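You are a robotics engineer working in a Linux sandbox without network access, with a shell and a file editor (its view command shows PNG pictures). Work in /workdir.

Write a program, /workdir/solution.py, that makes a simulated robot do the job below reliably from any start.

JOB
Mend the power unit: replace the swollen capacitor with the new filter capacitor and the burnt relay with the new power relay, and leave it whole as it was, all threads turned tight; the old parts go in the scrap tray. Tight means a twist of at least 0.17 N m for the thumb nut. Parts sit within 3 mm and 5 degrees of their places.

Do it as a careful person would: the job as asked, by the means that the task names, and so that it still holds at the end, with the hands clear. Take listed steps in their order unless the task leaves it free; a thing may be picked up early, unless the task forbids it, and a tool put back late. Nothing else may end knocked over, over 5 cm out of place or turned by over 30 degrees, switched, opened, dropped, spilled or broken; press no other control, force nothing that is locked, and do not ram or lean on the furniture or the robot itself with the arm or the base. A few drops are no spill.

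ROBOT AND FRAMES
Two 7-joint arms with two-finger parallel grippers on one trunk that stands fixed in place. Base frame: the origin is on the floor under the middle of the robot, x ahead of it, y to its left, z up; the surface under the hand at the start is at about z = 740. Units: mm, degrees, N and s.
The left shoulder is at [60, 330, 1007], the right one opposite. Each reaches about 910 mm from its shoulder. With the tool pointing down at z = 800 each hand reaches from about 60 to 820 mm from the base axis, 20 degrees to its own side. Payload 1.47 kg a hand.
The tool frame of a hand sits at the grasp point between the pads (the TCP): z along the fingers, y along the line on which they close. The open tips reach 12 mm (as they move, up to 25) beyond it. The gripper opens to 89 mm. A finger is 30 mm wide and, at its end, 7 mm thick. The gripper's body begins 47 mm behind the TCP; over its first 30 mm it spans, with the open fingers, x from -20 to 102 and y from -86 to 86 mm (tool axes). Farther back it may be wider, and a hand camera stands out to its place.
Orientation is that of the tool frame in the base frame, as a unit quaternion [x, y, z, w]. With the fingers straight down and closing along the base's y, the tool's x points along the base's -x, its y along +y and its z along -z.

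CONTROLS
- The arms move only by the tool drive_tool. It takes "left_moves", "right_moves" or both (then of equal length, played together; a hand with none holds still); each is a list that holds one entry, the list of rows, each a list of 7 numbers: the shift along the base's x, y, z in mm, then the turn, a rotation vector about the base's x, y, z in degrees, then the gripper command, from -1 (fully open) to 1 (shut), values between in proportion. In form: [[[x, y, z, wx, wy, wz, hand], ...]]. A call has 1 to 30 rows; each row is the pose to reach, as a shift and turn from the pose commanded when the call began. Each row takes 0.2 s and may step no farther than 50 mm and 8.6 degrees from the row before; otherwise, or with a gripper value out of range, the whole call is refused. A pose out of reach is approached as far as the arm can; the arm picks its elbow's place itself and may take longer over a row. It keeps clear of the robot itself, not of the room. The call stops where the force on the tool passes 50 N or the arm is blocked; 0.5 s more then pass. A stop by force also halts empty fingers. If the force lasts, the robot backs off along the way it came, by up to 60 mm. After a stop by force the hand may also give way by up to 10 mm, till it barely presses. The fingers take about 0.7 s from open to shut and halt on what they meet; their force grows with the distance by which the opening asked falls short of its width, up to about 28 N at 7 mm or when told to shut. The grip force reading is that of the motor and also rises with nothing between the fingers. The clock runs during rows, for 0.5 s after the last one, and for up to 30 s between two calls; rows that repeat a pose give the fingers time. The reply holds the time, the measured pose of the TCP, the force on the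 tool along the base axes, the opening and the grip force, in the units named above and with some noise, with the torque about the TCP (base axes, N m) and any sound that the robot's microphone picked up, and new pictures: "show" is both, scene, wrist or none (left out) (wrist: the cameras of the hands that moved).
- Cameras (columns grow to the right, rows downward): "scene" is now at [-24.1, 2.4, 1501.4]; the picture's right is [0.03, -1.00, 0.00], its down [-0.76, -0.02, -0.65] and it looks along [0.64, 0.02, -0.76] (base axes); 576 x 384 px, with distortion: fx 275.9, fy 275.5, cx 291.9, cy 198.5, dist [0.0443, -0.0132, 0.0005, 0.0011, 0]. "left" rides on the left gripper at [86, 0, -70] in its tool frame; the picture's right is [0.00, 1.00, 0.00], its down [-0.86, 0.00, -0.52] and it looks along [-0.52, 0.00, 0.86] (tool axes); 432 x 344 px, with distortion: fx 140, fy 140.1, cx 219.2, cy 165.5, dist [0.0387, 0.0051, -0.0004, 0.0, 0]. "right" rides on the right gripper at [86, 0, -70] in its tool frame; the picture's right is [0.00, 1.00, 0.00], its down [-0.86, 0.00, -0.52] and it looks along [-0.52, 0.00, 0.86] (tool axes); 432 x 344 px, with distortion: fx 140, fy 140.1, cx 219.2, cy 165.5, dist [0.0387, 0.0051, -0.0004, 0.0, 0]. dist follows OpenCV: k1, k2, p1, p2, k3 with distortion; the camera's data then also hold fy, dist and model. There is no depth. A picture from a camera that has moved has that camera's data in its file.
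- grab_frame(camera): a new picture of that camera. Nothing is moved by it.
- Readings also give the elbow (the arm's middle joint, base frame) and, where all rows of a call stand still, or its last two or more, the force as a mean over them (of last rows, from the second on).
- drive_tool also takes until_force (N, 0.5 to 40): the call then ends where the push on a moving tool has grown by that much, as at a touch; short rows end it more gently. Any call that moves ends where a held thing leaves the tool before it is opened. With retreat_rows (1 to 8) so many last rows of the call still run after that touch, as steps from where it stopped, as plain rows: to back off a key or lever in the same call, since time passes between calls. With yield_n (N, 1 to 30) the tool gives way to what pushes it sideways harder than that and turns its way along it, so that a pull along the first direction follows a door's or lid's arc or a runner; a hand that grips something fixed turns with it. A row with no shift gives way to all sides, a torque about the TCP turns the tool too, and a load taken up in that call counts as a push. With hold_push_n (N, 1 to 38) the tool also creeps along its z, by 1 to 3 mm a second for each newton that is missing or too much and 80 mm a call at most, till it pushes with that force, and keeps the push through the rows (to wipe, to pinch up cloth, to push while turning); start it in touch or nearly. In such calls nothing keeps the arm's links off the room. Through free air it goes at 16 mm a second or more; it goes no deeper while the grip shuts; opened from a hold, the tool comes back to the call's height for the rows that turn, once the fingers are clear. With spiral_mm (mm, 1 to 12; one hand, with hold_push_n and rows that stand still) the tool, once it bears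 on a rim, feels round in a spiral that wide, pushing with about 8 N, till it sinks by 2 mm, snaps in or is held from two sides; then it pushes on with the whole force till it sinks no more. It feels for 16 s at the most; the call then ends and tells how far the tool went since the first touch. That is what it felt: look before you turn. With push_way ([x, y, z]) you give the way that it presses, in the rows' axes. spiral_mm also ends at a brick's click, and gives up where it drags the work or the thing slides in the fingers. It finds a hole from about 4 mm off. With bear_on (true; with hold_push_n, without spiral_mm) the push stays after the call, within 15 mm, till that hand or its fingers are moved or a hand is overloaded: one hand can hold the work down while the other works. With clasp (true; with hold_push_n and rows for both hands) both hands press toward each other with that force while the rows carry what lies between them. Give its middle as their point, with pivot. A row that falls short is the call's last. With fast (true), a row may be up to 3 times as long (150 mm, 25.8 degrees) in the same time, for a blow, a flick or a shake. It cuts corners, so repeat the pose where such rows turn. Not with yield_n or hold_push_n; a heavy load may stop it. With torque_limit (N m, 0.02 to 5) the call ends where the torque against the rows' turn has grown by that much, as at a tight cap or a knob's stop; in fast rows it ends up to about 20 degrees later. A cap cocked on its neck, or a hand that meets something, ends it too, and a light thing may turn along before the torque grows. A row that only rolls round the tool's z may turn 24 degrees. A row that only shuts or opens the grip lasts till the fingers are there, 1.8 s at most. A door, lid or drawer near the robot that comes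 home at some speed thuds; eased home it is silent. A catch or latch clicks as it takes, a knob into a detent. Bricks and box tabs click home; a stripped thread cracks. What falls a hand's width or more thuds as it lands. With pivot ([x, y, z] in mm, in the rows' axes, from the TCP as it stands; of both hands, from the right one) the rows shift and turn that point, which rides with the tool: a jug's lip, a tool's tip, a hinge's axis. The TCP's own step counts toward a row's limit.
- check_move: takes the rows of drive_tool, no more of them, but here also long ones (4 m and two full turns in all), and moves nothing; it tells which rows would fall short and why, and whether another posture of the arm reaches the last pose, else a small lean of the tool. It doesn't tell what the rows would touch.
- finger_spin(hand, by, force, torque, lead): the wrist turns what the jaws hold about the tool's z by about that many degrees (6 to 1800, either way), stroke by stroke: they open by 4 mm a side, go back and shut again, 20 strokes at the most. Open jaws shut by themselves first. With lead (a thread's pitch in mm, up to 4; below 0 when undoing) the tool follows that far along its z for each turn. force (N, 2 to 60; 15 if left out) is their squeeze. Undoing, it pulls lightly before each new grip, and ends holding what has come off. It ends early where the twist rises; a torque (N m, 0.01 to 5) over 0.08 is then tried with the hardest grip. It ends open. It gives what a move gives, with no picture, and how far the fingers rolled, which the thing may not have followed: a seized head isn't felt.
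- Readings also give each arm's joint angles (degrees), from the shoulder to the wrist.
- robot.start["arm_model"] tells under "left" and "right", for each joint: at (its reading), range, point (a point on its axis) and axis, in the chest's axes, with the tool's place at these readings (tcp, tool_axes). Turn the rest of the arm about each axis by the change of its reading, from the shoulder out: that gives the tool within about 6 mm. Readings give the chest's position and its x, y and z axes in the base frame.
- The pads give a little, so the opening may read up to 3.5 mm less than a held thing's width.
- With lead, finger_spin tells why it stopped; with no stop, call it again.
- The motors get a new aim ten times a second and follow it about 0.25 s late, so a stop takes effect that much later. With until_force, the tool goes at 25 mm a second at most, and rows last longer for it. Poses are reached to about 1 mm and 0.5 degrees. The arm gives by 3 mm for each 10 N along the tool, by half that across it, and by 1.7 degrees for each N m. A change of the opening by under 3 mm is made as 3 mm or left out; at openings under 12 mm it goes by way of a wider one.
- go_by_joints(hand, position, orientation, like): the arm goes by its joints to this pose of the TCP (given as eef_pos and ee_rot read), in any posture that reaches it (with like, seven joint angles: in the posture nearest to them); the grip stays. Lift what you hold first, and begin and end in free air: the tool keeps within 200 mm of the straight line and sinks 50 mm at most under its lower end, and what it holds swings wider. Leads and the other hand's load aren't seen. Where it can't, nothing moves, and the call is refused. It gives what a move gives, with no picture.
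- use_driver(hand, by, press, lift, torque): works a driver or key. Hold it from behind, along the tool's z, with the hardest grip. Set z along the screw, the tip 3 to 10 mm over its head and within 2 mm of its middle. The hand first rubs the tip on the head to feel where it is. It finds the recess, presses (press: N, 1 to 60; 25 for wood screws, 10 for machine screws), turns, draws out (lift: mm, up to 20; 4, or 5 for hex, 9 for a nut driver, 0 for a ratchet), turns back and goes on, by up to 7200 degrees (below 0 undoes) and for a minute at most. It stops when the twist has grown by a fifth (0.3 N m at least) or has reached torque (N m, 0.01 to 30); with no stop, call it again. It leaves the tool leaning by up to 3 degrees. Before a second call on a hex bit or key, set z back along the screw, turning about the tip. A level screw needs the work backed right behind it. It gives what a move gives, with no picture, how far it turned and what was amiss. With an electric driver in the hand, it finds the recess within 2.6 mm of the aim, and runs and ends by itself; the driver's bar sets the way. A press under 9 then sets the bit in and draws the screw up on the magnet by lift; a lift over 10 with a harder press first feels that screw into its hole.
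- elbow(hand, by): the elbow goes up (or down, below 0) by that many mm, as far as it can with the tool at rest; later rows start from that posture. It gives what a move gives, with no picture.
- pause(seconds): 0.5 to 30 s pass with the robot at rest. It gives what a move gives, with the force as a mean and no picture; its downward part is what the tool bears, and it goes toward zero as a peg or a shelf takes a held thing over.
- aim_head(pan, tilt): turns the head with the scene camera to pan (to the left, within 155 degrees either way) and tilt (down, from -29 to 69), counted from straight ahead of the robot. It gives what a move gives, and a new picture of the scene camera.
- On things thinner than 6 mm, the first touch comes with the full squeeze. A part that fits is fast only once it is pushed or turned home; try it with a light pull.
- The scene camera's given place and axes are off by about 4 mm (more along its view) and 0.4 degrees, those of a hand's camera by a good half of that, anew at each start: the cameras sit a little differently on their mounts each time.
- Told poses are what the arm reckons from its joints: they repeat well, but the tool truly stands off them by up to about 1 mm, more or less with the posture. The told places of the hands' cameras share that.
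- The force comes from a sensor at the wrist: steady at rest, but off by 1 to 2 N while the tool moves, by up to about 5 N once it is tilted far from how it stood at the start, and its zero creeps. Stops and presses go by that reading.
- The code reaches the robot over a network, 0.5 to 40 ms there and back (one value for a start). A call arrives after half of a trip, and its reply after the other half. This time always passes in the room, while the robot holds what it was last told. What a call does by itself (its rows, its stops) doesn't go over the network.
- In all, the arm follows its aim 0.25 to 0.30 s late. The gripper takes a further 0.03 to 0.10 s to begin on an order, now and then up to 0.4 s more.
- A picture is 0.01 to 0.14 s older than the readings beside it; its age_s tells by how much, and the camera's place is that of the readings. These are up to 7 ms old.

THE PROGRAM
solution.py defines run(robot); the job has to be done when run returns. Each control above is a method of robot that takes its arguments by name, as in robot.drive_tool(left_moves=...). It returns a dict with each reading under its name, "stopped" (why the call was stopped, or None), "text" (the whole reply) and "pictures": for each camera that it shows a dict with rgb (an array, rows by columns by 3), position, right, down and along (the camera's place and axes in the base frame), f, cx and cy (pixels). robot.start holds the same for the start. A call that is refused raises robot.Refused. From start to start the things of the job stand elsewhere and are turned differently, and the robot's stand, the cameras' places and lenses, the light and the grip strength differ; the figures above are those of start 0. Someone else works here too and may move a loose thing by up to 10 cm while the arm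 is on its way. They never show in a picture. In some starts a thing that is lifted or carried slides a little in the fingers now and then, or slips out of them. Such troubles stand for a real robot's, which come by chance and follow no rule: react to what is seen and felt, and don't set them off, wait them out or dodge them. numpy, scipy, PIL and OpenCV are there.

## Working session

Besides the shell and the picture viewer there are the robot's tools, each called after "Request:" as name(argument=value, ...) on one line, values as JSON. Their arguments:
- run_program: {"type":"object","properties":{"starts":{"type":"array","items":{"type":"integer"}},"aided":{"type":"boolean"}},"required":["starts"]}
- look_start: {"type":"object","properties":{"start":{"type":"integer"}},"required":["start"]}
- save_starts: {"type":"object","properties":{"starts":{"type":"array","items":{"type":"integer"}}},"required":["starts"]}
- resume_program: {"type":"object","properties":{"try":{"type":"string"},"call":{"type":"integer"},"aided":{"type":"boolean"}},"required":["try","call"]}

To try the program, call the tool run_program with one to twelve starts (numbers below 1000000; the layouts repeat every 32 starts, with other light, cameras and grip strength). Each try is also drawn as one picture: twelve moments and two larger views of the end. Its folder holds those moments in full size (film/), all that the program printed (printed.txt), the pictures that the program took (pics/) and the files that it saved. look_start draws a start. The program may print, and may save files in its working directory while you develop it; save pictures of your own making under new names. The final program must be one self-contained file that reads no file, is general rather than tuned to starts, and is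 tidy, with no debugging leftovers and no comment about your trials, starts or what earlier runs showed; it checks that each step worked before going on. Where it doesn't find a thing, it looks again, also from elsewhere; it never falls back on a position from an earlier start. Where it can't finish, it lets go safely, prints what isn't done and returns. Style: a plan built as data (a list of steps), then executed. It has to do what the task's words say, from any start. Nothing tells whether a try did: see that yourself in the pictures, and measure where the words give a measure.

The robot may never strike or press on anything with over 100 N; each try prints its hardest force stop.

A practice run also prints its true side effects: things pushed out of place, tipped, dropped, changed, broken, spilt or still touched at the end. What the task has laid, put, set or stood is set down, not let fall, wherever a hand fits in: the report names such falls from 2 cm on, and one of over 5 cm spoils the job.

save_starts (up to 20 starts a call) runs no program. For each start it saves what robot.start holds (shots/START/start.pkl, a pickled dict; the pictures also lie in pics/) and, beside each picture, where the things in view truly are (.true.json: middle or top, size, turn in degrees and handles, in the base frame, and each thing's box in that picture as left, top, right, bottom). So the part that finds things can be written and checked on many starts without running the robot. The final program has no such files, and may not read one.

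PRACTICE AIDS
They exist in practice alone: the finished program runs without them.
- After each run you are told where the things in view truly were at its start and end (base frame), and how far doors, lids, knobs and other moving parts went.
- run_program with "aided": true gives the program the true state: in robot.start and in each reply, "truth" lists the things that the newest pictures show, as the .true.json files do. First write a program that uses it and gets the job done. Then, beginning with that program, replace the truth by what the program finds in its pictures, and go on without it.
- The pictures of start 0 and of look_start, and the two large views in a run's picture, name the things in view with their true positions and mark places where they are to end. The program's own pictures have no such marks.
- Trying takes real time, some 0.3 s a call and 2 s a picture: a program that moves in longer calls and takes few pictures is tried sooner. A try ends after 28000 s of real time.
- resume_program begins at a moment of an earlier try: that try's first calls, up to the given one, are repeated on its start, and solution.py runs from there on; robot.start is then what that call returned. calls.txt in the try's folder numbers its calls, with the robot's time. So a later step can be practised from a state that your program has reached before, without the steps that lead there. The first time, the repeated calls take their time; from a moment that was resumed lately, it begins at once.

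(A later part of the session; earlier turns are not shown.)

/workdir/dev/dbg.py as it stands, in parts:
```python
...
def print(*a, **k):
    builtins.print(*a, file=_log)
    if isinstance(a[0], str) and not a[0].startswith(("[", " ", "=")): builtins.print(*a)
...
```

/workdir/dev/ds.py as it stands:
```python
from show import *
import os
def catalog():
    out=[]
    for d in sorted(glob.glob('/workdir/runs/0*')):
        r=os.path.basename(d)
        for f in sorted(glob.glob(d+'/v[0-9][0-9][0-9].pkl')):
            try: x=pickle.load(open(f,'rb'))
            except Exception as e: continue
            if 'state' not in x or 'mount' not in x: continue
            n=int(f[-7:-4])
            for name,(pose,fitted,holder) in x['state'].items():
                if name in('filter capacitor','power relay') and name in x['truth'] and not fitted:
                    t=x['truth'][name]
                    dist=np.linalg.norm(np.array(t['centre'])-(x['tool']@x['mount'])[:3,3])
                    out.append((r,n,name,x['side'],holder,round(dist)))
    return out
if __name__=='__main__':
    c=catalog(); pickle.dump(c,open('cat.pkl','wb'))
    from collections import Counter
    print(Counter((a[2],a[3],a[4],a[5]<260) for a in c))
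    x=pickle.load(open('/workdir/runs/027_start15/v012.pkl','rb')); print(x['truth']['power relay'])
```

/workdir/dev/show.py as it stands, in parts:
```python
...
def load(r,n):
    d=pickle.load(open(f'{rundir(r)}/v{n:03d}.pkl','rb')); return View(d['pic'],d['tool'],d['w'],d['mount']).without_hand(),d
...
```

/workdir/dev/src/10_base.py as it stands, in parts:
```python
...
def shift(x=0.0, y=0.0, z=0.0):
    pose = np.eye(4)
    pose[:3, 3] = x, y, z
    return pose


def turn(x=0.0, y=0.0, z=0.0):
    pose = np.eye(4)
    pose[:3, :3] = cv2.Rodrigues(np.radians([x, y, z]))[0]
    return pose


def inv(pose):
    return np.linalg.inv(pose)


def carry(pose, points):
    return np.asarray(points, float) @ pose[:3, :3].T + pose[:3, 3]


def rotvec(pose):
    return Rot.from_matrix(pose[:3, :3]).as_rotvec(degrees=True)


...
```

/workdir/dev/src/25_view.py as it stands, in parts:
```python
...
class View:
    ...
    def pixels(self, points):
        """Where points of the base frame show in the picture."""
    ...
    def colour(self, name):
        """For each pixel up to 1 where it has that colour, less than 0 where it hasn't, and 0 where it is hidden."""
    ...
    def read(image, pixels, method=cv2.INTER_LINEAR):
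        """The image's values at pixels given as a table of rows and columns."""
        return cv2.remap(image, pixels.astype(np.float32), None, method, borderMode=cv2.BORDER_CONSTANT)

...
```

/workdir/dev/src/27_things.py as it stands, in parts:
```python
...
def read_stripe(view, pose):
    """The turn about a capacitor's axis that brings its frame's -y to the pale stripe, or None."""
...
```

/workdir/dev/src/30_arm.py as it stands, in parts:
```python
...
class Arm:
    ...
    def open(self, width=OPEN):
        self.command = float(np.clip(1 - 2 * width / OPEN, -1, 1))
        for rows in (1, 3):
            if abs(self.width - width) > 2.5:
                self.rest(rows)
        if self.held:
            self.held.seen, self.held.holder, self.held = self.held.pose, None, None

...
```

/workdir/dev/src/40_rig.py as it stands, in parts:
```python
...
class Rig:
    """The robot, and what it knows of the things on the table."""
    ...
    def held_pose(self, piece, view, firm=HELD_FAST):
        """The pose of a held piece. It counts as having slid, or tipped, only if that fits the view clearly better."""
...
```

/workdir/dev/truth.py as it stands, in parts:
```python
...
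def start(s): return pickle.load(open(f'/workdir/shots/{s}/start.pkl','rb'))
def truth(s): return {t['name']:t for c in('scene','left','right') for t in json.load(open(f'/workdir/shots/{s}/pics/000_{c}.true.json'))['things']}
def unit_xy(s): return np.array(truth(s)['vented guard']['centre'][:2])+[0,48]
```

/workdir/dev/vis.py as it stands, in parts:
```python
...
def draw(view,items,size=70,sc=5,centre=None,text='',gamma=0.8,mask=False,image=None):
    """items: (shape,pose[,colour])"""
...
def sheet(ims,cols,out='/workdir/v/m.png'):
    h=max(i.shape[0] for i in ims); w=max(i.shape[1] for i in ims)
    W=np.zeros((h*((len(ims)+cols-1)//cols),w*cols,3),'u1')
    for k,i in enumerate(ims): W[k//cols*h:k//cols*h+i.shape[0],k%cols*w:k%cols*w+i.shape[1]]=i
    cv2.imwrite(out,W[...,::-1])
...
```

View /workdir/v/m.png

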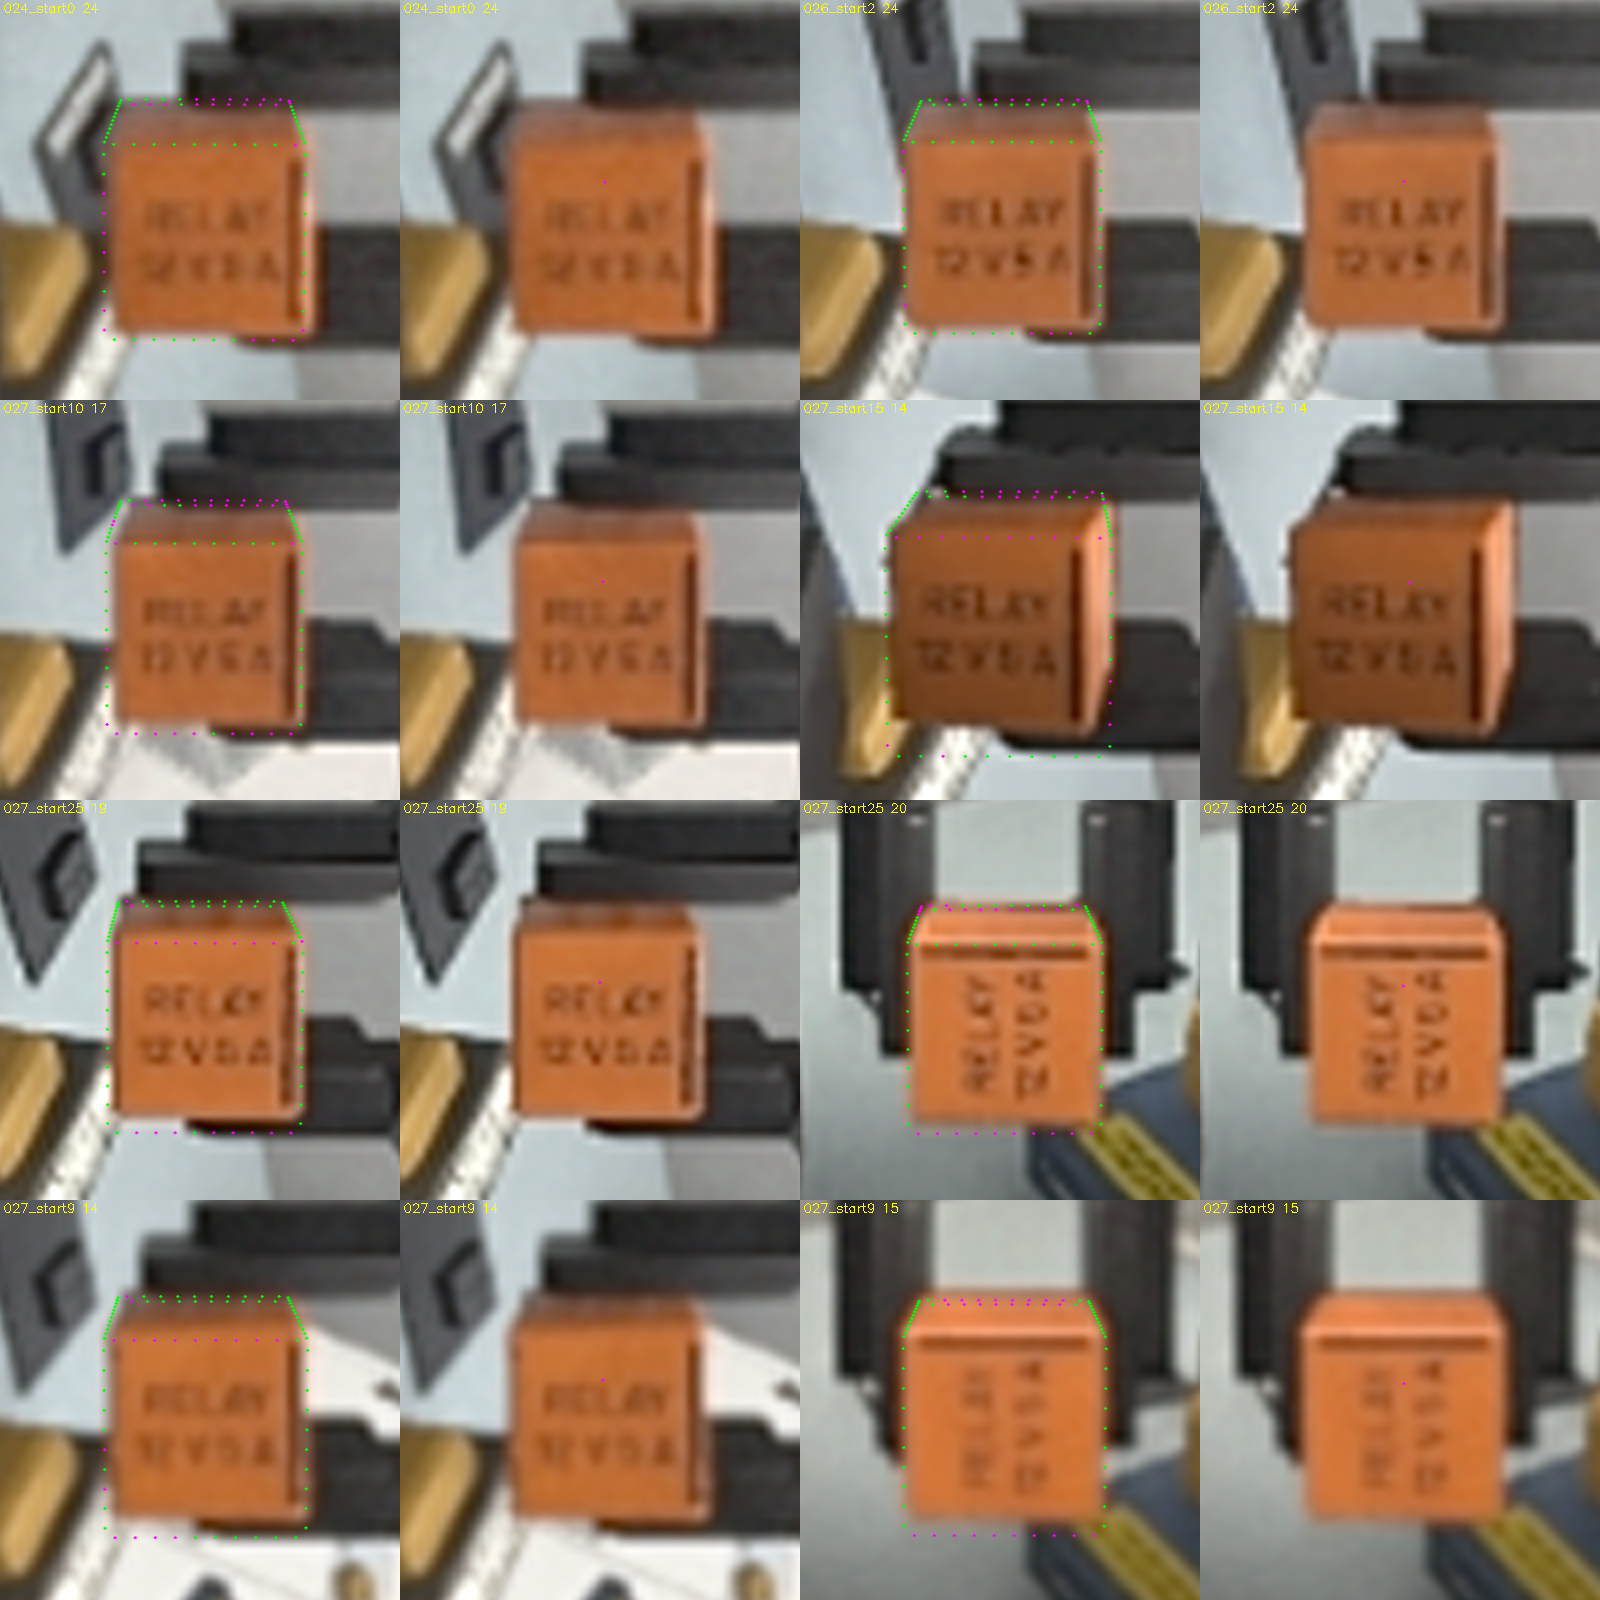

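```bash
cd /workdir/dev; cat > u2.py <<'E'
from ds import *
c=pickle.load(open('cat.pkl','rb'))
name,side,holder=sys.argv[1:4]; holder=None if holder=='-' else holder
name={'r':'power relay','c':'filter capacitor'}[name]; col='orange' if 'relay' in name else 'blue'
rows=[a for a in c if a[2]==name and a[3]==side and a[4]==holder and a[5]<(330 if holder is None else 200)]
seen={}; pick=[]
for a in rows:
    seen[a[0]]=seen.get(a[0],0)+1
    if seen[a[0]]<=int(sys.argv[4]): pick.append(a)
pick=pick[-24:]
ims=[]
for r,n,name,side,holder,dist in pick:
    v,d=load(r,n); cpx=v.pixels(np.array(d['truth'][name]['centre'])); size=int(9000/dist)
    m=v.colour(col); 
    ims.append(draw(v,[],size,200/size,centre=cpx,text=f'{r} {n}'))
    ims.append(draw(v,[],size,200/size,centre=cpx,image=np.dstack([(m+.6)/1.6*1.25]*3),gamma=1))
sheet(ims,8)
E
python3 u2.py r right right 4; cp ../v/m.png ../v/a.png; python3 u2.py c left - 3; cp ../v/m.png ../v/b.png
```

```text
(no output)
```

View /workdir/v/a.png

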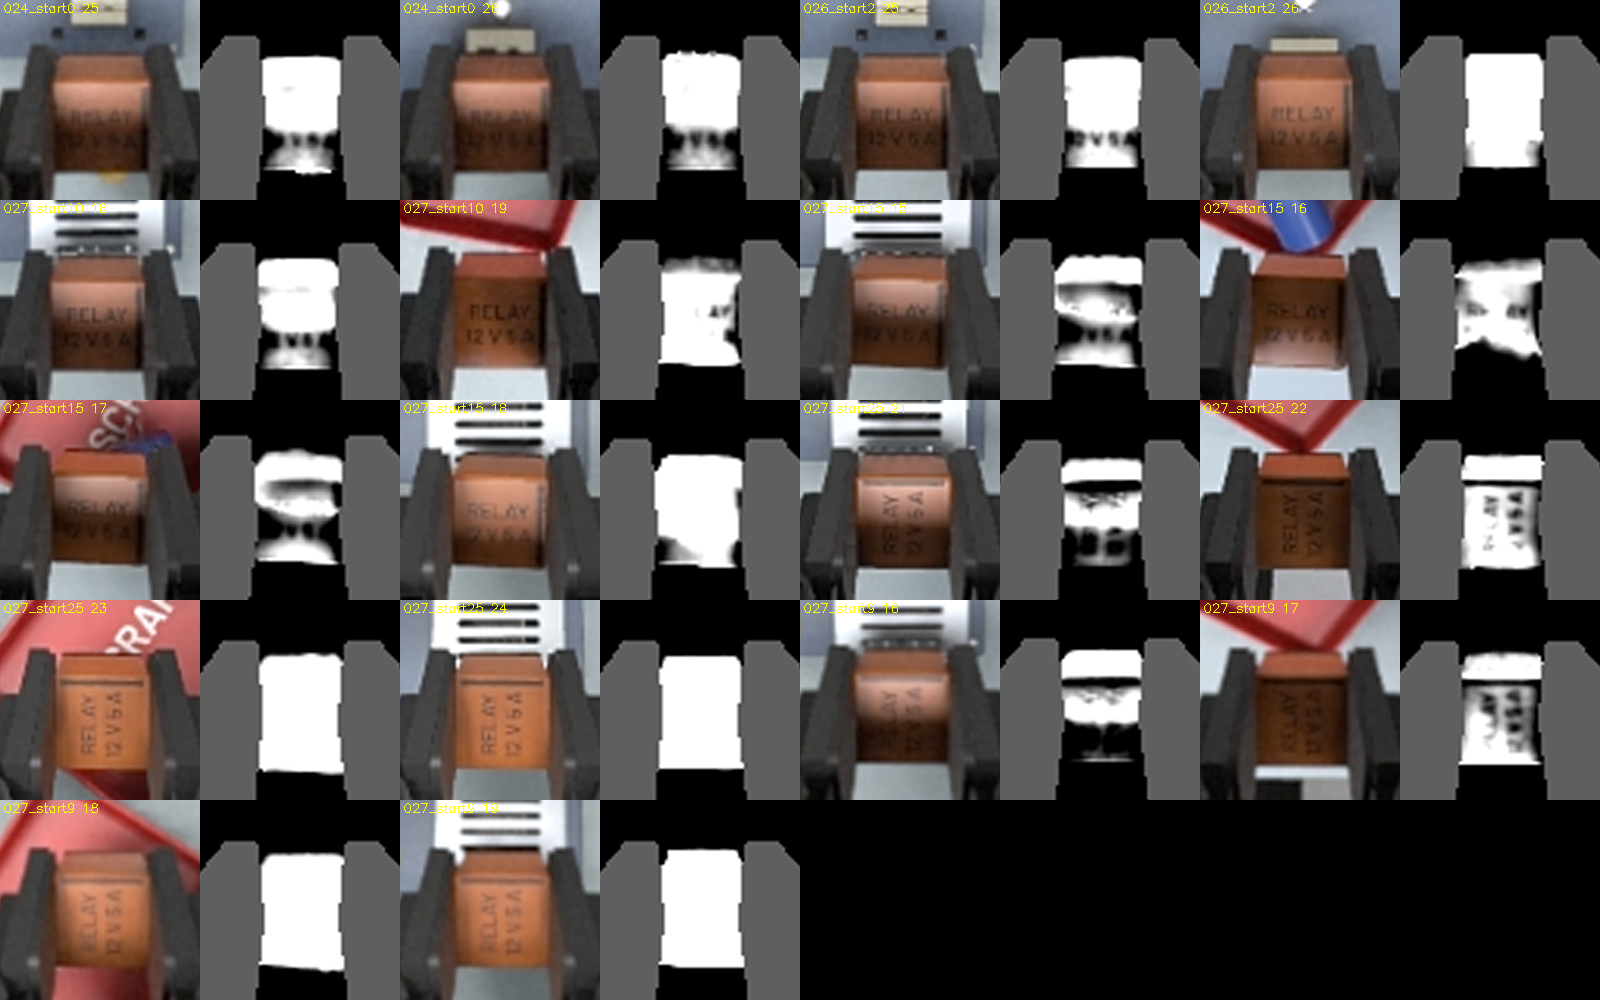

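View /workdir/v/b.png

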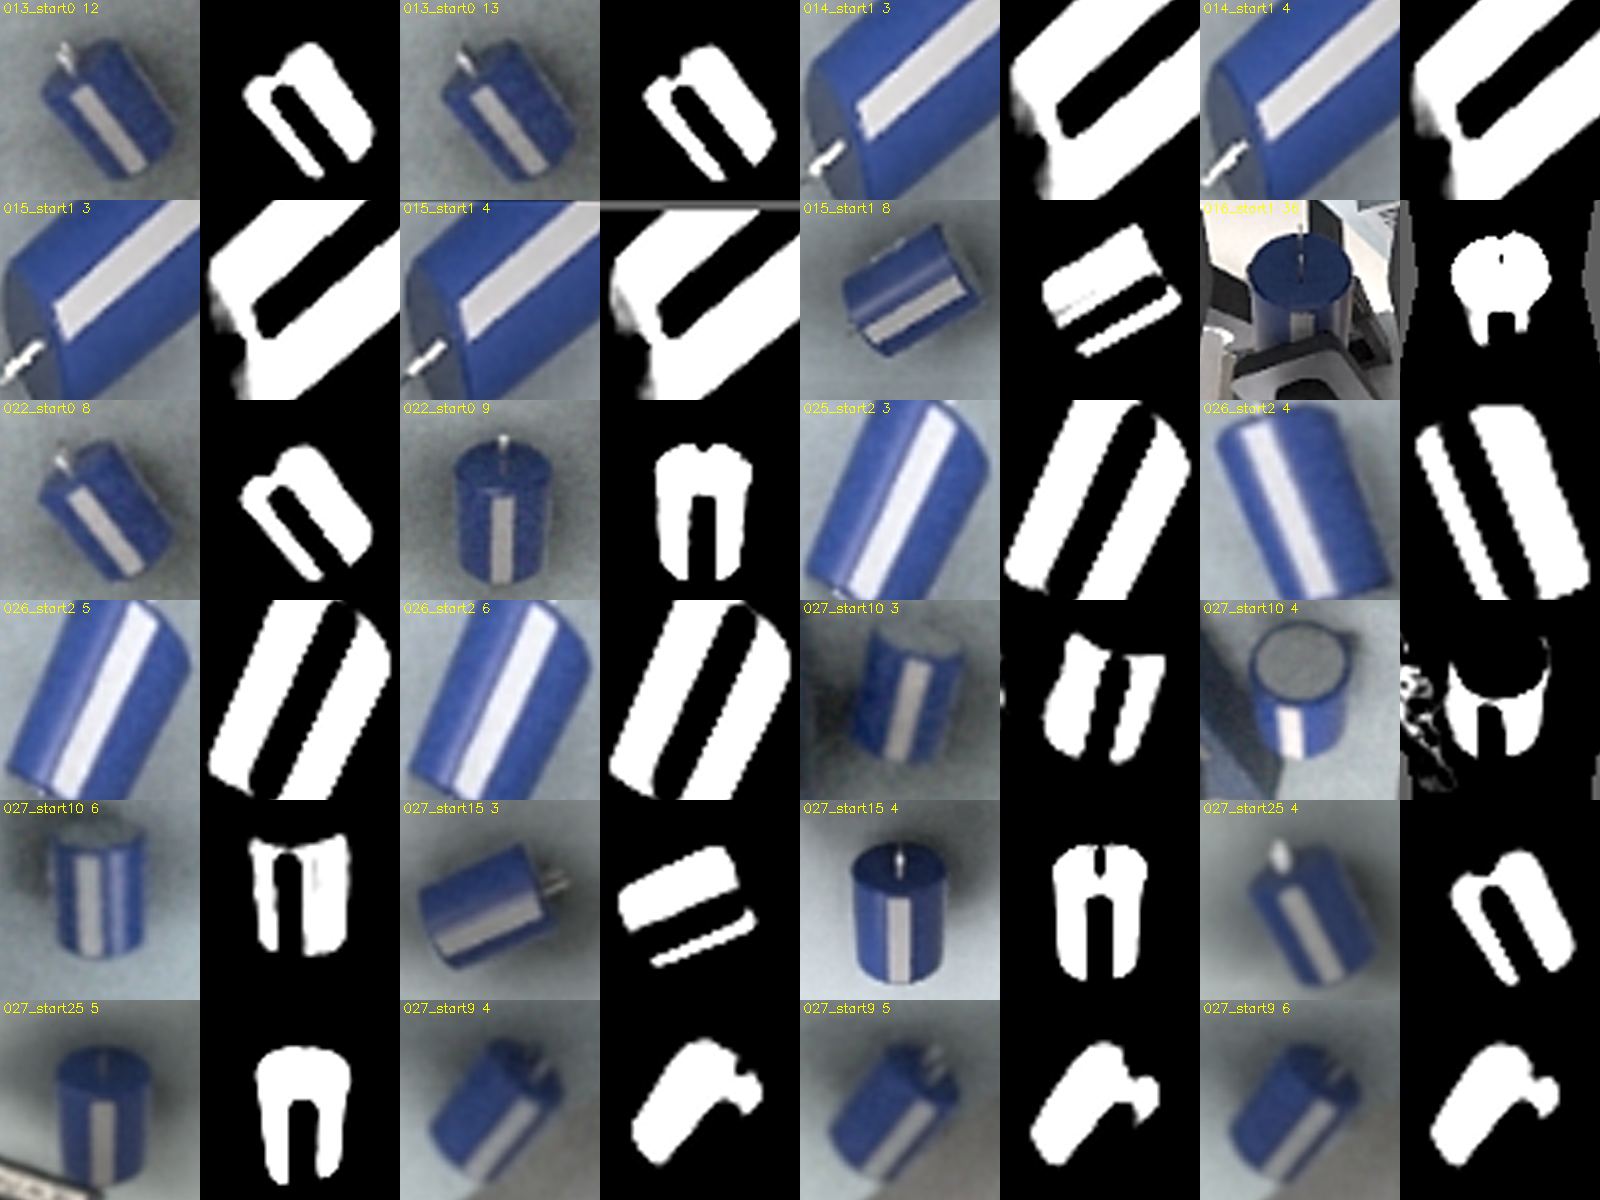

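```bash
cd /workdir/dev; cp -r src src_v3; cat > hb.py <<'E'
# held-view bench: reference poses from truth, perturbed priors
from ds import *
class FakeArm:
    def __init__(s,pose): s.pose=pose
def cases():
    c=pickle.load(open('cat.pkl','rb')); out=[]; cnt={}
    for r,n,name,side,holder,dist in c:
        if not holder or dist>200: continue
        v,d=load(r,n); t=d['truth'][name]; pose=d['state'][name][0]; ax=d['tool'] if holder==side else d['other']
        L=36 if 'cap' in name else 30; cen=(0,0,(L-8)/2)
        best=None
        for a in np.arange(-20,20.1,.5):
            P=ax@turn(y=a)@inv(ax)@pose; tilt=np.degrees(np.arccos(np.clip(P[2,2],-1,1)))
            e=max(abs(tilt-t['tilt'])-.6,0)+0.02*abs(a)
            if best is None or e<best[0]: best=(e,a,P)
        e,a,P=best
        if e>2: continue
        if (r,n)==('027_start15',14) or (r,n)==('027_start15',13): pass
        off=(np.array(t['centre'])-carry(P,cen))
        if np.linalg.norm(off)>25: continue
        offa=off@ax[:3,:3]
        if holder==side: offa[1]=0
        P=shift(*ax[:3,:3]@offa)@P
        if holder=='right' and 'relay' in name and r in('027_start9','027_start25'): P=P  # bar on the far side
        k=(r,name,side,holder); cnt[k]=cnt.get(k,0)+1
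        if cnt[k]>5: continue
        out.append(dict(r=r,n=n,name=name,side=side,holder=holder,ref=P,ax=ax,prior=pose,cen=cen,a=a,off=offa))
    return out
if __name__=='__main__':
    C=cases(); pickle.dump(C,open('hb.pkl','wb'))
    for c in C: print(c['r'],c['n'],c['name'][-5:],c['side'],c['holder'],c['a'],c['off'])
E
python3 hb.py | column -c 200 | head -70; python3 - <<'E'
import sys; sys.path.insert(0,'/workdir/dev')
from truth import *
print(open('/workdir/dev/truth.py').read())
E
```

```text
import json,pickle,numpy as np
def start(s): return pickle.load(open(f'/workdir/shots/{s}/start.pkl','rb'))
def truth(s): return {t['name']:t for c in('scene','left','right') for t in json.load(open(f'/workdir/shots/{s}/pics/000_{c}.true.json'))['things']}
def unit_xy(s): return np.array(truth(s)['vented guard']['centre'][:2])+[0,48]
bash: column: command not found
```

```bash
cd /workdir/dev; python3 hb.py | paste - - | cut -c1-200; python3 - <<'E'
import sys; sys.path.insert(0,'/workdir/dev')
from truth import *
for s in range(32):
    T=truth(s); u=unit_xy(s)
    print(s,[ (n[-5:],(np.array(T[n]['centre'])-[*u,740]).astype(int).tolist(),T[n]['yaw'],T[n].get('tilt')) for n in ('filter capacitor','power relay') if n in T])
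E
```

```text
015_start1 10 citor left left 0.0 [0.5  0.   0.19]	015_start1 11 citor left left -1.5 [ 1.78  0.   -0.26]
015_start1 12 citor right left -1.5 [ 2.36  0.84 -0.69]	015_start1 13 citor right right -0.5 [1.16 0.   1.79]
015_start1 14 citor right right -0.5 [ 0.86  0.   -1.01]	015_start1 15 citor right right -1.5 [2.14 0.   0.08]
015_start1 16 citor right right -0.5 [ 2.14  0.   -1.41]	015_start1 17 citor right right 0.0 [1.38 0.   0.19]
016_start1 31 citor right left -1.5 [ 2.26  0.67 -0.65]	016_start1 32 citor right left -1.5 [ 2.26  0.67 -0.65]
016_start1 33 citor left left -1.5 [ 2.26  0.   -0.65]	016_start1 34 citor right left -1.5 [ 2.22  0.56 -0.63]
016_start1 35 citor left left -1.5 [ 2.22  0.   -0.63]	016_start1 37 citor right right 0.0 [ 3.22  0.   -3.82]
016_start1 38 citor left right 0.0 [ 3.12  0.97 -3.82]	016_start1 39 citor left right 0.0 [ 3.22  0.95 -3.82]
016_start1 40 citor right right -1.5 [ 5.36  0.   -4.24]	016_start1 41 citor right right -1.5 [ 5.12  0.   -4.58]
016_start1 42 citor right right -1.5 [ 5.09  0.   -4.27]	016_start1 43 citor right right -1.5 [ 5.26  0.   -4.19]
017_start1 31 citor right left -1.5 [ 2.22  0.62 -0.63]	017_start1 32 citor right right 0.0 [-0.67  0.    1.55]
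017_start1 33 citor left right 0.0 [-0.67  0.86  1.55]	018_start1 31 citor right left -1.5 [ 2.22  0.62 -0.63]
018_start1 32 citor right right 0.0 [-0.55  0.    1.61]	018_start1 33 citor left right 0.0 [-0.56  1.06  1.64]
018_start1 34 citor right right -1.5 [0.61 0.   1.33]	018_start1 35 citor right right 0.0 [0.71 0.   1.33]
018_start1 36 citor right right 0.0 [0.84 0.   1.4 ]	018_start1 37 citor right right 0.0 [0.13 0.   1.73]
019_start1 31 citor right left -1.5 [ 2.22  0.62 -0.63]	019_start1 32 citor right right 0.0 [-0.57  0.    1.55]
019_start1 33 citor left right 0.0 [-0.57  1.03  1.55]	020_start1 31 citor right left -1.5 [ 2.22  0.62 -0.63]
020_start1 32 citor right right 0.0 [-1.26  0.    1.37]	020_start1 33 citor left right 0.0 [-1.26  0.54  1.37]
020_start1 34 citor right right -1.5 [0.07 0.   1.02]	020_start1 35 citor right right -0.5 [-0.28  0.    1.02]
020_start1 36 citor right right -4.5 [ 0.41  0.   -0.71]	021_start1 31 citor left left 1.5 [ 1.19  0.   -2.39]
022_start0 10 citor left left 0.0 [ 0.64  0.   -0.17]	022_start0 11 citor left left 0.0 [0.39 0.   0.03]
022_start0 12 citor right left 0.0 [ 0.12 -0.23 -0.02]	022_start0 13 citor right right -1.0 [-0.36  0.   -0.04]
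022_start0 14 citor right right -0.5 [-0.54  0.    0.47]	024_start0 15 citor right right -0.5 [-0.66  0.    1.14]
024_start0 16 citor right right -0.5 [-0.3   0.    1.49]	024_start0 22 relay left left 0.0 [-0.85  0.    0.59]
024_start0 23 relay left left -0.5 [0.03 0.   1.01]	024_start0 24 relay right left -0.5 [0.   0.24 0.79]
024_start0 25 relay right right -0.5 [ 1.02  0.   -0.34]	024_start0 26 relay right right 0.0 [1.16 0.   0.01]
026_start2 12 citor left left 0.0 [ 1.55  0.   -1.63]	026_start2 13 citor left left -0.5 [ 0.96  0.   -0.44]
026_start2 14 citor right left -0.5 [ 1.25  0.49 -0.63]	026_start2 15 citor right right -0.5 [-0.12  0.    0.73]
026_start2 16 citor right right -0.5 [-0.03  0.    0.58]	026_start2 22 relay left left 0.0 [-0.83  0.    0.2 ]
026_start2 23 relay left left 0.0 [-1.74  0.    0.54]	026_start2 24 relay right left 0.0 [-1.65  0.01  0.64]
026_start2 25 relay right right 0.0 [ 1.75  0.   -1.57]	026_start2 26 relay right right -4.5 [1.6  0.   1.51]
027_start10 5 citor left left 0.0 [-0.66  0.   -0.04]	027_start10 8 citor left left 0.0 [-0.36  0.   -0.79]
027_start10 9 citor left left -0.5 [ 1.81  0.   -1.12]	027_start10 10 citor right left -0.5 [ 1.55 -0.49 -1.2 ]
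027_start10 11 citor right right -0.5 [-0.01  0.    1.5 ]	027_start10 12 citor right right 1.0 [-0.6   0.    0.84]
027_start10 15 relay left left 0.0 [-2.02  0.    1.6 ]	027_start10 16 relay left left 0.5 [ 0.92  0.   -1.63]
027_start10 17 relay right left 0.5 [ 1.16  0.35 -1.71]	027_start10 18 relay right right -0.5 [0.2  0.   2.26]
027_start10 19 relay right right 0.0 [-1.2   0.    0.12]	027_start15 5 citor left left 0.0 [ 1.37  0.   -1.78]
027_start15 6 citor left left 0.0 [ 1.63  0.   -1.48]	027_start15 7 citor right left 0.0 [ 1.59  0.12 -1.22]
027_start15 8 citor right right 0.0 [-1.51  0.    1.76]	027_start15 9 citor right right 0.5 [-1.37  0.    1.09]
027_start15 12 relay left left 8.5 [-1.18  0.   -5.1 ]	027_start15 13 relay left left 6.5 [-5.91  0.    3.32]
027_start15 14 relay right left 8.0 [-8.04 -0.41  5.56]	027_start15 15 relay right right -3.5 [-3.71  0.   10.83]
027_start15 16 relay right right 1.0 [-2.87  0.    1.69]	027_start15 17 relay right right 3.5 [-4.38  0.    0.63]
027_start15 18 relay right right -5.5 [1.51 0.   4.19]	027_start15 19 relay right right 5.0 [-4.25  0.    1.96]
027_start25 6 citor left left -0.5 [ 4.11  0.   -5.07]	027_start25 7 citor left left -0.5 [ 4.18  0.   -2.86]
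027_start25 8 citor right left -0.5 [ 4.29 -0.3  -2.39]	027_start25 9 citor right right -0.5 [ 2.34  0.   -2.06]
027_start25 10 citor right right -0.5 [ 2.71  0.   -1.41]	027_start25 14 relay left left 0.0 [ 1.27  0.   -1.37]
027_start25 17 relay left left 0.0 [-0.72  0.   -0.62]	027_start25 18 relay left left -1.0 [ 1.51  0.   -1.32]
027_start25 19 relay right left -0.5 [ 1.22 -0.29 -1.47]	027_start25 20 relay right left -0.5 [ 1.22 -0.29 -1.47]
027_start25 21 relay right right -0.5 [0.28 0.   1.18]	027_start25 22 relay right right 13.5 [-13.05   0.    11.4 ]
027_start25 23 relay right right -13.5 [-5.33  0.   12.19]	027_start25 24 relay right right -13.0 [-6.3   0.   11.31]
027_start25 25 relay right right 13.5 [-16.56   0.    15.16]	027_start9 12 relay left left 0.0 [-0.47  0.   -0.13]
027_start9 13 relay left left 0.0 [ 1.64  0.   -2.05]	027_start9 14 relay right left 0.0 [ 1.61  0.17 -2.23]
027_start9 15 relay right left 0.0 [ 1.45  0.27 -2.17]	027_start9 16 relay right right -0.5 [-0.02  0.    0.14]
027_start9 17 relay right right 11.0 [-11.03   0.     7.95]	027_start9 18 relay right right -10.5 [-3.07  0.    8.49]
027_start9 19 relay right right -10.5 [-2.98  0.    8.  ]	027_start9 20 relay right right 11.0 [-11.78   0.     8.32]
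0 [('citor', [68, 269, 15], -145.0, 90), ('relay', [-95, 165, 13], -159.0, 90)]
1 [('citor', [-135, 11, 15], -57.0, 90), ('relay', [8, 146, 13], 155.0, 90)]
2 [('citor', [-120, -28, 15], 151.0, 90), ('relay', [-141, 175, 13], -87.0, 90)]
3 [('citor', [-3, 269, 15], -135.0, 90), ('relay', [117, 138, 13], -53.0, 90)]
4 [('citor', [-94, 127, 15], 178.0, 90), ('relay', [-142, 226, 13], -55.0, 90)]
5 [('citor', [-127, 134, 15], 153.0, 90), ('relay', [118, 108, 13], -166.0, 90)]
6 [('citor', [-59, 182, 15], 11.0, 90), ('relay', [-138, 15, 13], 68.0, 90)]
7 [('citor', [-132, 105, 15], 99.0, 90), ('relay', [111, 62, 13], -126.0, 90)]
8 [('citor', [-123, 26, 15], -28.0, 90), ('relay', [-116, 141, 13], 58.0, 90)]
9 [('citor', [-110, 331, 15], 102.0, 90), ('relay', [-174, 63, 13], 137.0, 90)]
10 [('citor', [-10, 125, 15], -13.0, 90), ('relay', [-130, 67, 13], 126.0, 90)]
11 [('citor', [-181, 164, 15], 177.0, 90), ('relay', [56, 150, 13], 51.0, 90)]
12 [('citor', [35, 251, 15], 11.0, 90), ('relay', [-126, 152, 13], 58.0, 90)]
13 [('citor', [110, 144, 15], -4.0, 90), ('relay', [-169, -12, 13], -123.0, 90)]
14 [('citor', [-39, 277, 15], -47.0, 90), ('relay', [105, 132, 13], -54.0, 90)]
15 [('citor', [-128, 162, 15], 115.0, 90), ('relay', [81, 134, 15], -50.0, 90)]
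16 [('citor', [-139, 68, 15], -153.0, 90), ('relay', [-39, 154, 16], -82.0, 95)]
17 [('citor', [-128, -28, 15], -160.0, 90), ('relay', [122, 72, 13], -106.0, 90)]
18 [('citor', [-6, 188, 15], -92.0, 90), ('relay', [141, 174, 13], 59.0, 90)]
19 [('citor', [-132, 32, 15], 15.0, 90), ('relay', [-136, -57, 13], -54.0, 90)]
20 [('citor', [-117, 154, 15], -60.0, 90), ('relay', [41, 184, 13], -39.0, 90)]
21 [('citor', [107, -29, 15], 62.0, 90), ('relay', [80, 171, 13], 91.0, 90)]
22 [('citor', [90, 200, 15], 81.0, 90), ('relay', [-185, 83, 13], 73.0, 90)]
23 [('citor', [-54, 265, 15], 117.0, 90), ('relay', [-21, 140, 13], -5.0, 90)]
24 [('citor', [31, 123, 15], 112.0, 90), ('relay', [-163, 67, 13], -106.0, 90)]
25 [('citor', [-119, 207, 15], -155.0, 90), ('relay', [153, 155, 13], 27.0, 90)]
26 [('citor', [35, 125, 15], 119.0, 90), ('relay', [181, 178, 13], 149.0, 90)]
27 [('citor', [116, -6, 15], -150.0, 90), ('relay', [-15, 195, 18], -56.0, 90)]
28 [('citor', [-104, 87, 15], 163.0, 90), ('relay', [-111, 154, 13], 5.0, 90)]
29 [('citor', [-136, 128, 15], 107.0, 90), ('relay', [63, 305, 13], 63.0, 90)]
30 [('citor', [-116, 98, 15], 14.0, 90), ('relay', [118, 125, 13], 54.0, 90)]
31 [('citor', [2, 194, 15], 147.0, 90), ('relay', [-104, 276, 13], 136.0, 90)]
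```

```bash
cd /workdir/dev; cat > hb2.py <<'E'
from hb import *
import time, multiprocessing as mp
C=[c for c in pickle.load(open('hb.pkl','rb')) if abs(c['a'])<2 or (c['r']=='027_start15' and c['n']<16)]
seen=set(); D=[]
for c in C:
    k=(c['r'].split('_')[1],c['name'],c['side'],c['holder'],tuple(np.round(c['ax'][:3,3]/8)),tuple(np.round(c['ref'][:3,3]/3)))
    if k in seen or (c['side']=='left' and c['holder']=='right'): continue
    seen.add(k); D.append(c)
class R0: start=dict(start(0))
PERT=[(0,0,0),(3,0,0),(-3,0,0),(0,4,0),(-4,5,0),(5,4,0),(0,0,9),(0,0,-9),(3,3,14)]
def one(c):
    v,d=load(c['r'],c['n']); g=Rig(R0); g.table=d['table']; p=g.pieces[c['name']]; ax=c['ax']; p.holder=FakeArm(ax); out=[]
    ref=c['ref']
    if 'cap' in c['name'] and c['holder']=='left':
        a=read_stripe(v,ref)
        if a is not None: ref=ref@turn(z=a)
    for x,z,t in PERT:
        piv=shift(z=10); p.grip=shift(x,0,z)@piv@turn(y=t)@inv(piv)@inv(ax)@ref
        if c['holder']==c['side']: P=g.held_pose(p,v)
        else: P=g.held_pose(p,v,(1,1,1,0.3,0.5,0.3))
        out.append(np.r_[(carry(P,c['cen'])-carry(ref,c['cen']))@ax[:3,:3],(rotvec(P@inv(ref))@ax[:3,:3])[1],(carry(P,(0,0,-8))-carry(ref,(0,0,-8)))@ref[:3,:3]])
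    return np.array(out)
if __name__=='__main__':
    t=time.time()
    with mp.Pool(2) as pool: O=pool.map(one,D)
    pickle.dump((D,O),open('hb2.pkl','wb'))
    for name in('filter capacitor','power relay'):
        for sh in(('left','left'),('right','left'),('right','right')):
            E=np.array([o for c,o in zip(D,O) if c['name']==name and (c['side'],c['holder'])==sh])
            print(name[-5:],sh,len(E),'bias',np.round(E[:,0,:4].mean(0),1))
            print('    rms pos ',np.round(np.sqrt((E[...,:3]**2).sum(-1).mean(0)),1),' max',np.round(np.sqrt((E[...,:3]**2).sum(-1).max(0)),0))
            print('    rms tilt',np.round(np.sqrt((E[...,3]**2).mean(0)),1),' pins xy',np.round(np.sqrt((E[...,4:6]**2).sum(-1).mean(0)),1))
    print(time.time()-t)
E
export OMP_NUM_THREADS=1 OPENBLAS_NUM_THREADS=1; python3 hb2.py
```

```text
citor ('left', 'left') 14 bias [-1.  -0.1  0.9  0.5]
    rms pos  [2.  4.  2.6 4.7 4.7 4.7 7.3 7.3 9. ]  max [ 4. 12.  4. 14.  8. 15. 21.  9. 19.]
    rms tilt [ 0.6  4.4  0.5  0.7  3.4  0.9  9.9  8.9 14. ]  pins xy [ 1.2  4.3  1.4  3.1  4.   3.   7.7  8.8 10.8]
citor ('right', 'left') 6 bias [1.1 0.3 0.  0. ]
    rms pos  [2.5 2.8 4.1 3.9 3.9 5.2 4.7 4.6 4.9]  max [6. 3. 6. 6. 6. 7. 7. 6. 6.]
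    rms tilt [0.3 0.1 0.4 0.4 0.5 0.3 4.2 2.7 4.9]  pins xy [1.1 0.9 1.4 1.5 1.3 1.6 3.6 2.3 3.9]
citor ('right', 'right') 28 bias [ 0.   0.1  0.4 -0.2]
    rms pos  [0.6 2.  2.3 2.4 4.1 3.9 6.9 4.1 4.3]  max [ 1.  4.  5.  3.  6. 13. 11.  8. 12.]
    rms tilt [0.3 0.9 0.6 0.5 1.1 1.1 6.  5.2 5.4]  pins xy [0.3 0.8 0.8 0.4 1.2 2.1 2.  4.6 2.9]
relay ('left', 'left') 13 bias [ 0.4 -0.  -0.2  0.1]
    rms pos  [3.1 5.1 4.5 2.6 5.5 4.9 3.8 7.4 5.8]  max [11. 11. 11.  5. 10. 11.  9. 15. 11.]
    rms tilt [0.4 3.  2.4 1.  0.7 2.2 7.4 7.2 6.9]  pins xy [1.7 2.6 2.4 1.8 3.4 2.7 2.9 3.6 2.4]
relay ('right', 'left') 6 bias [0.  0.6 0.2 0. ]
    rms pos  [0.8 3.  3.1 4.4 5.8 3.9 3.3 1.9 4.4]  max [1. 3. 4. 7. 9. 7. 7. 2. 7.]
    rms tilt [0.  0.  0.2 0.5 0.5 0.5 7.4 6.6 5.9]  pins xy [0.8 1.2 1.1 0.8 0.9 0.9 2.1 3.5 2.2]
relay ('right', 'right') 9 bias [-1.4  0.1  1.8 -2.7]
    rms pos  [ 6.3  4.9  2.2  7.   4.1  5.7  7.5 12.6  5.4]  max [18. 13.  3. 20.  6. 13. 14. 19. 12.]
    rms tilt [ 4.6  5.2  3.   4.9  1.8  5.2  8.7  9.4 10.5]  pins xy [2.7 1.4 1.5 1.6 1.9 3.7 2.3 2.  4. ]
45.21014714241028
```

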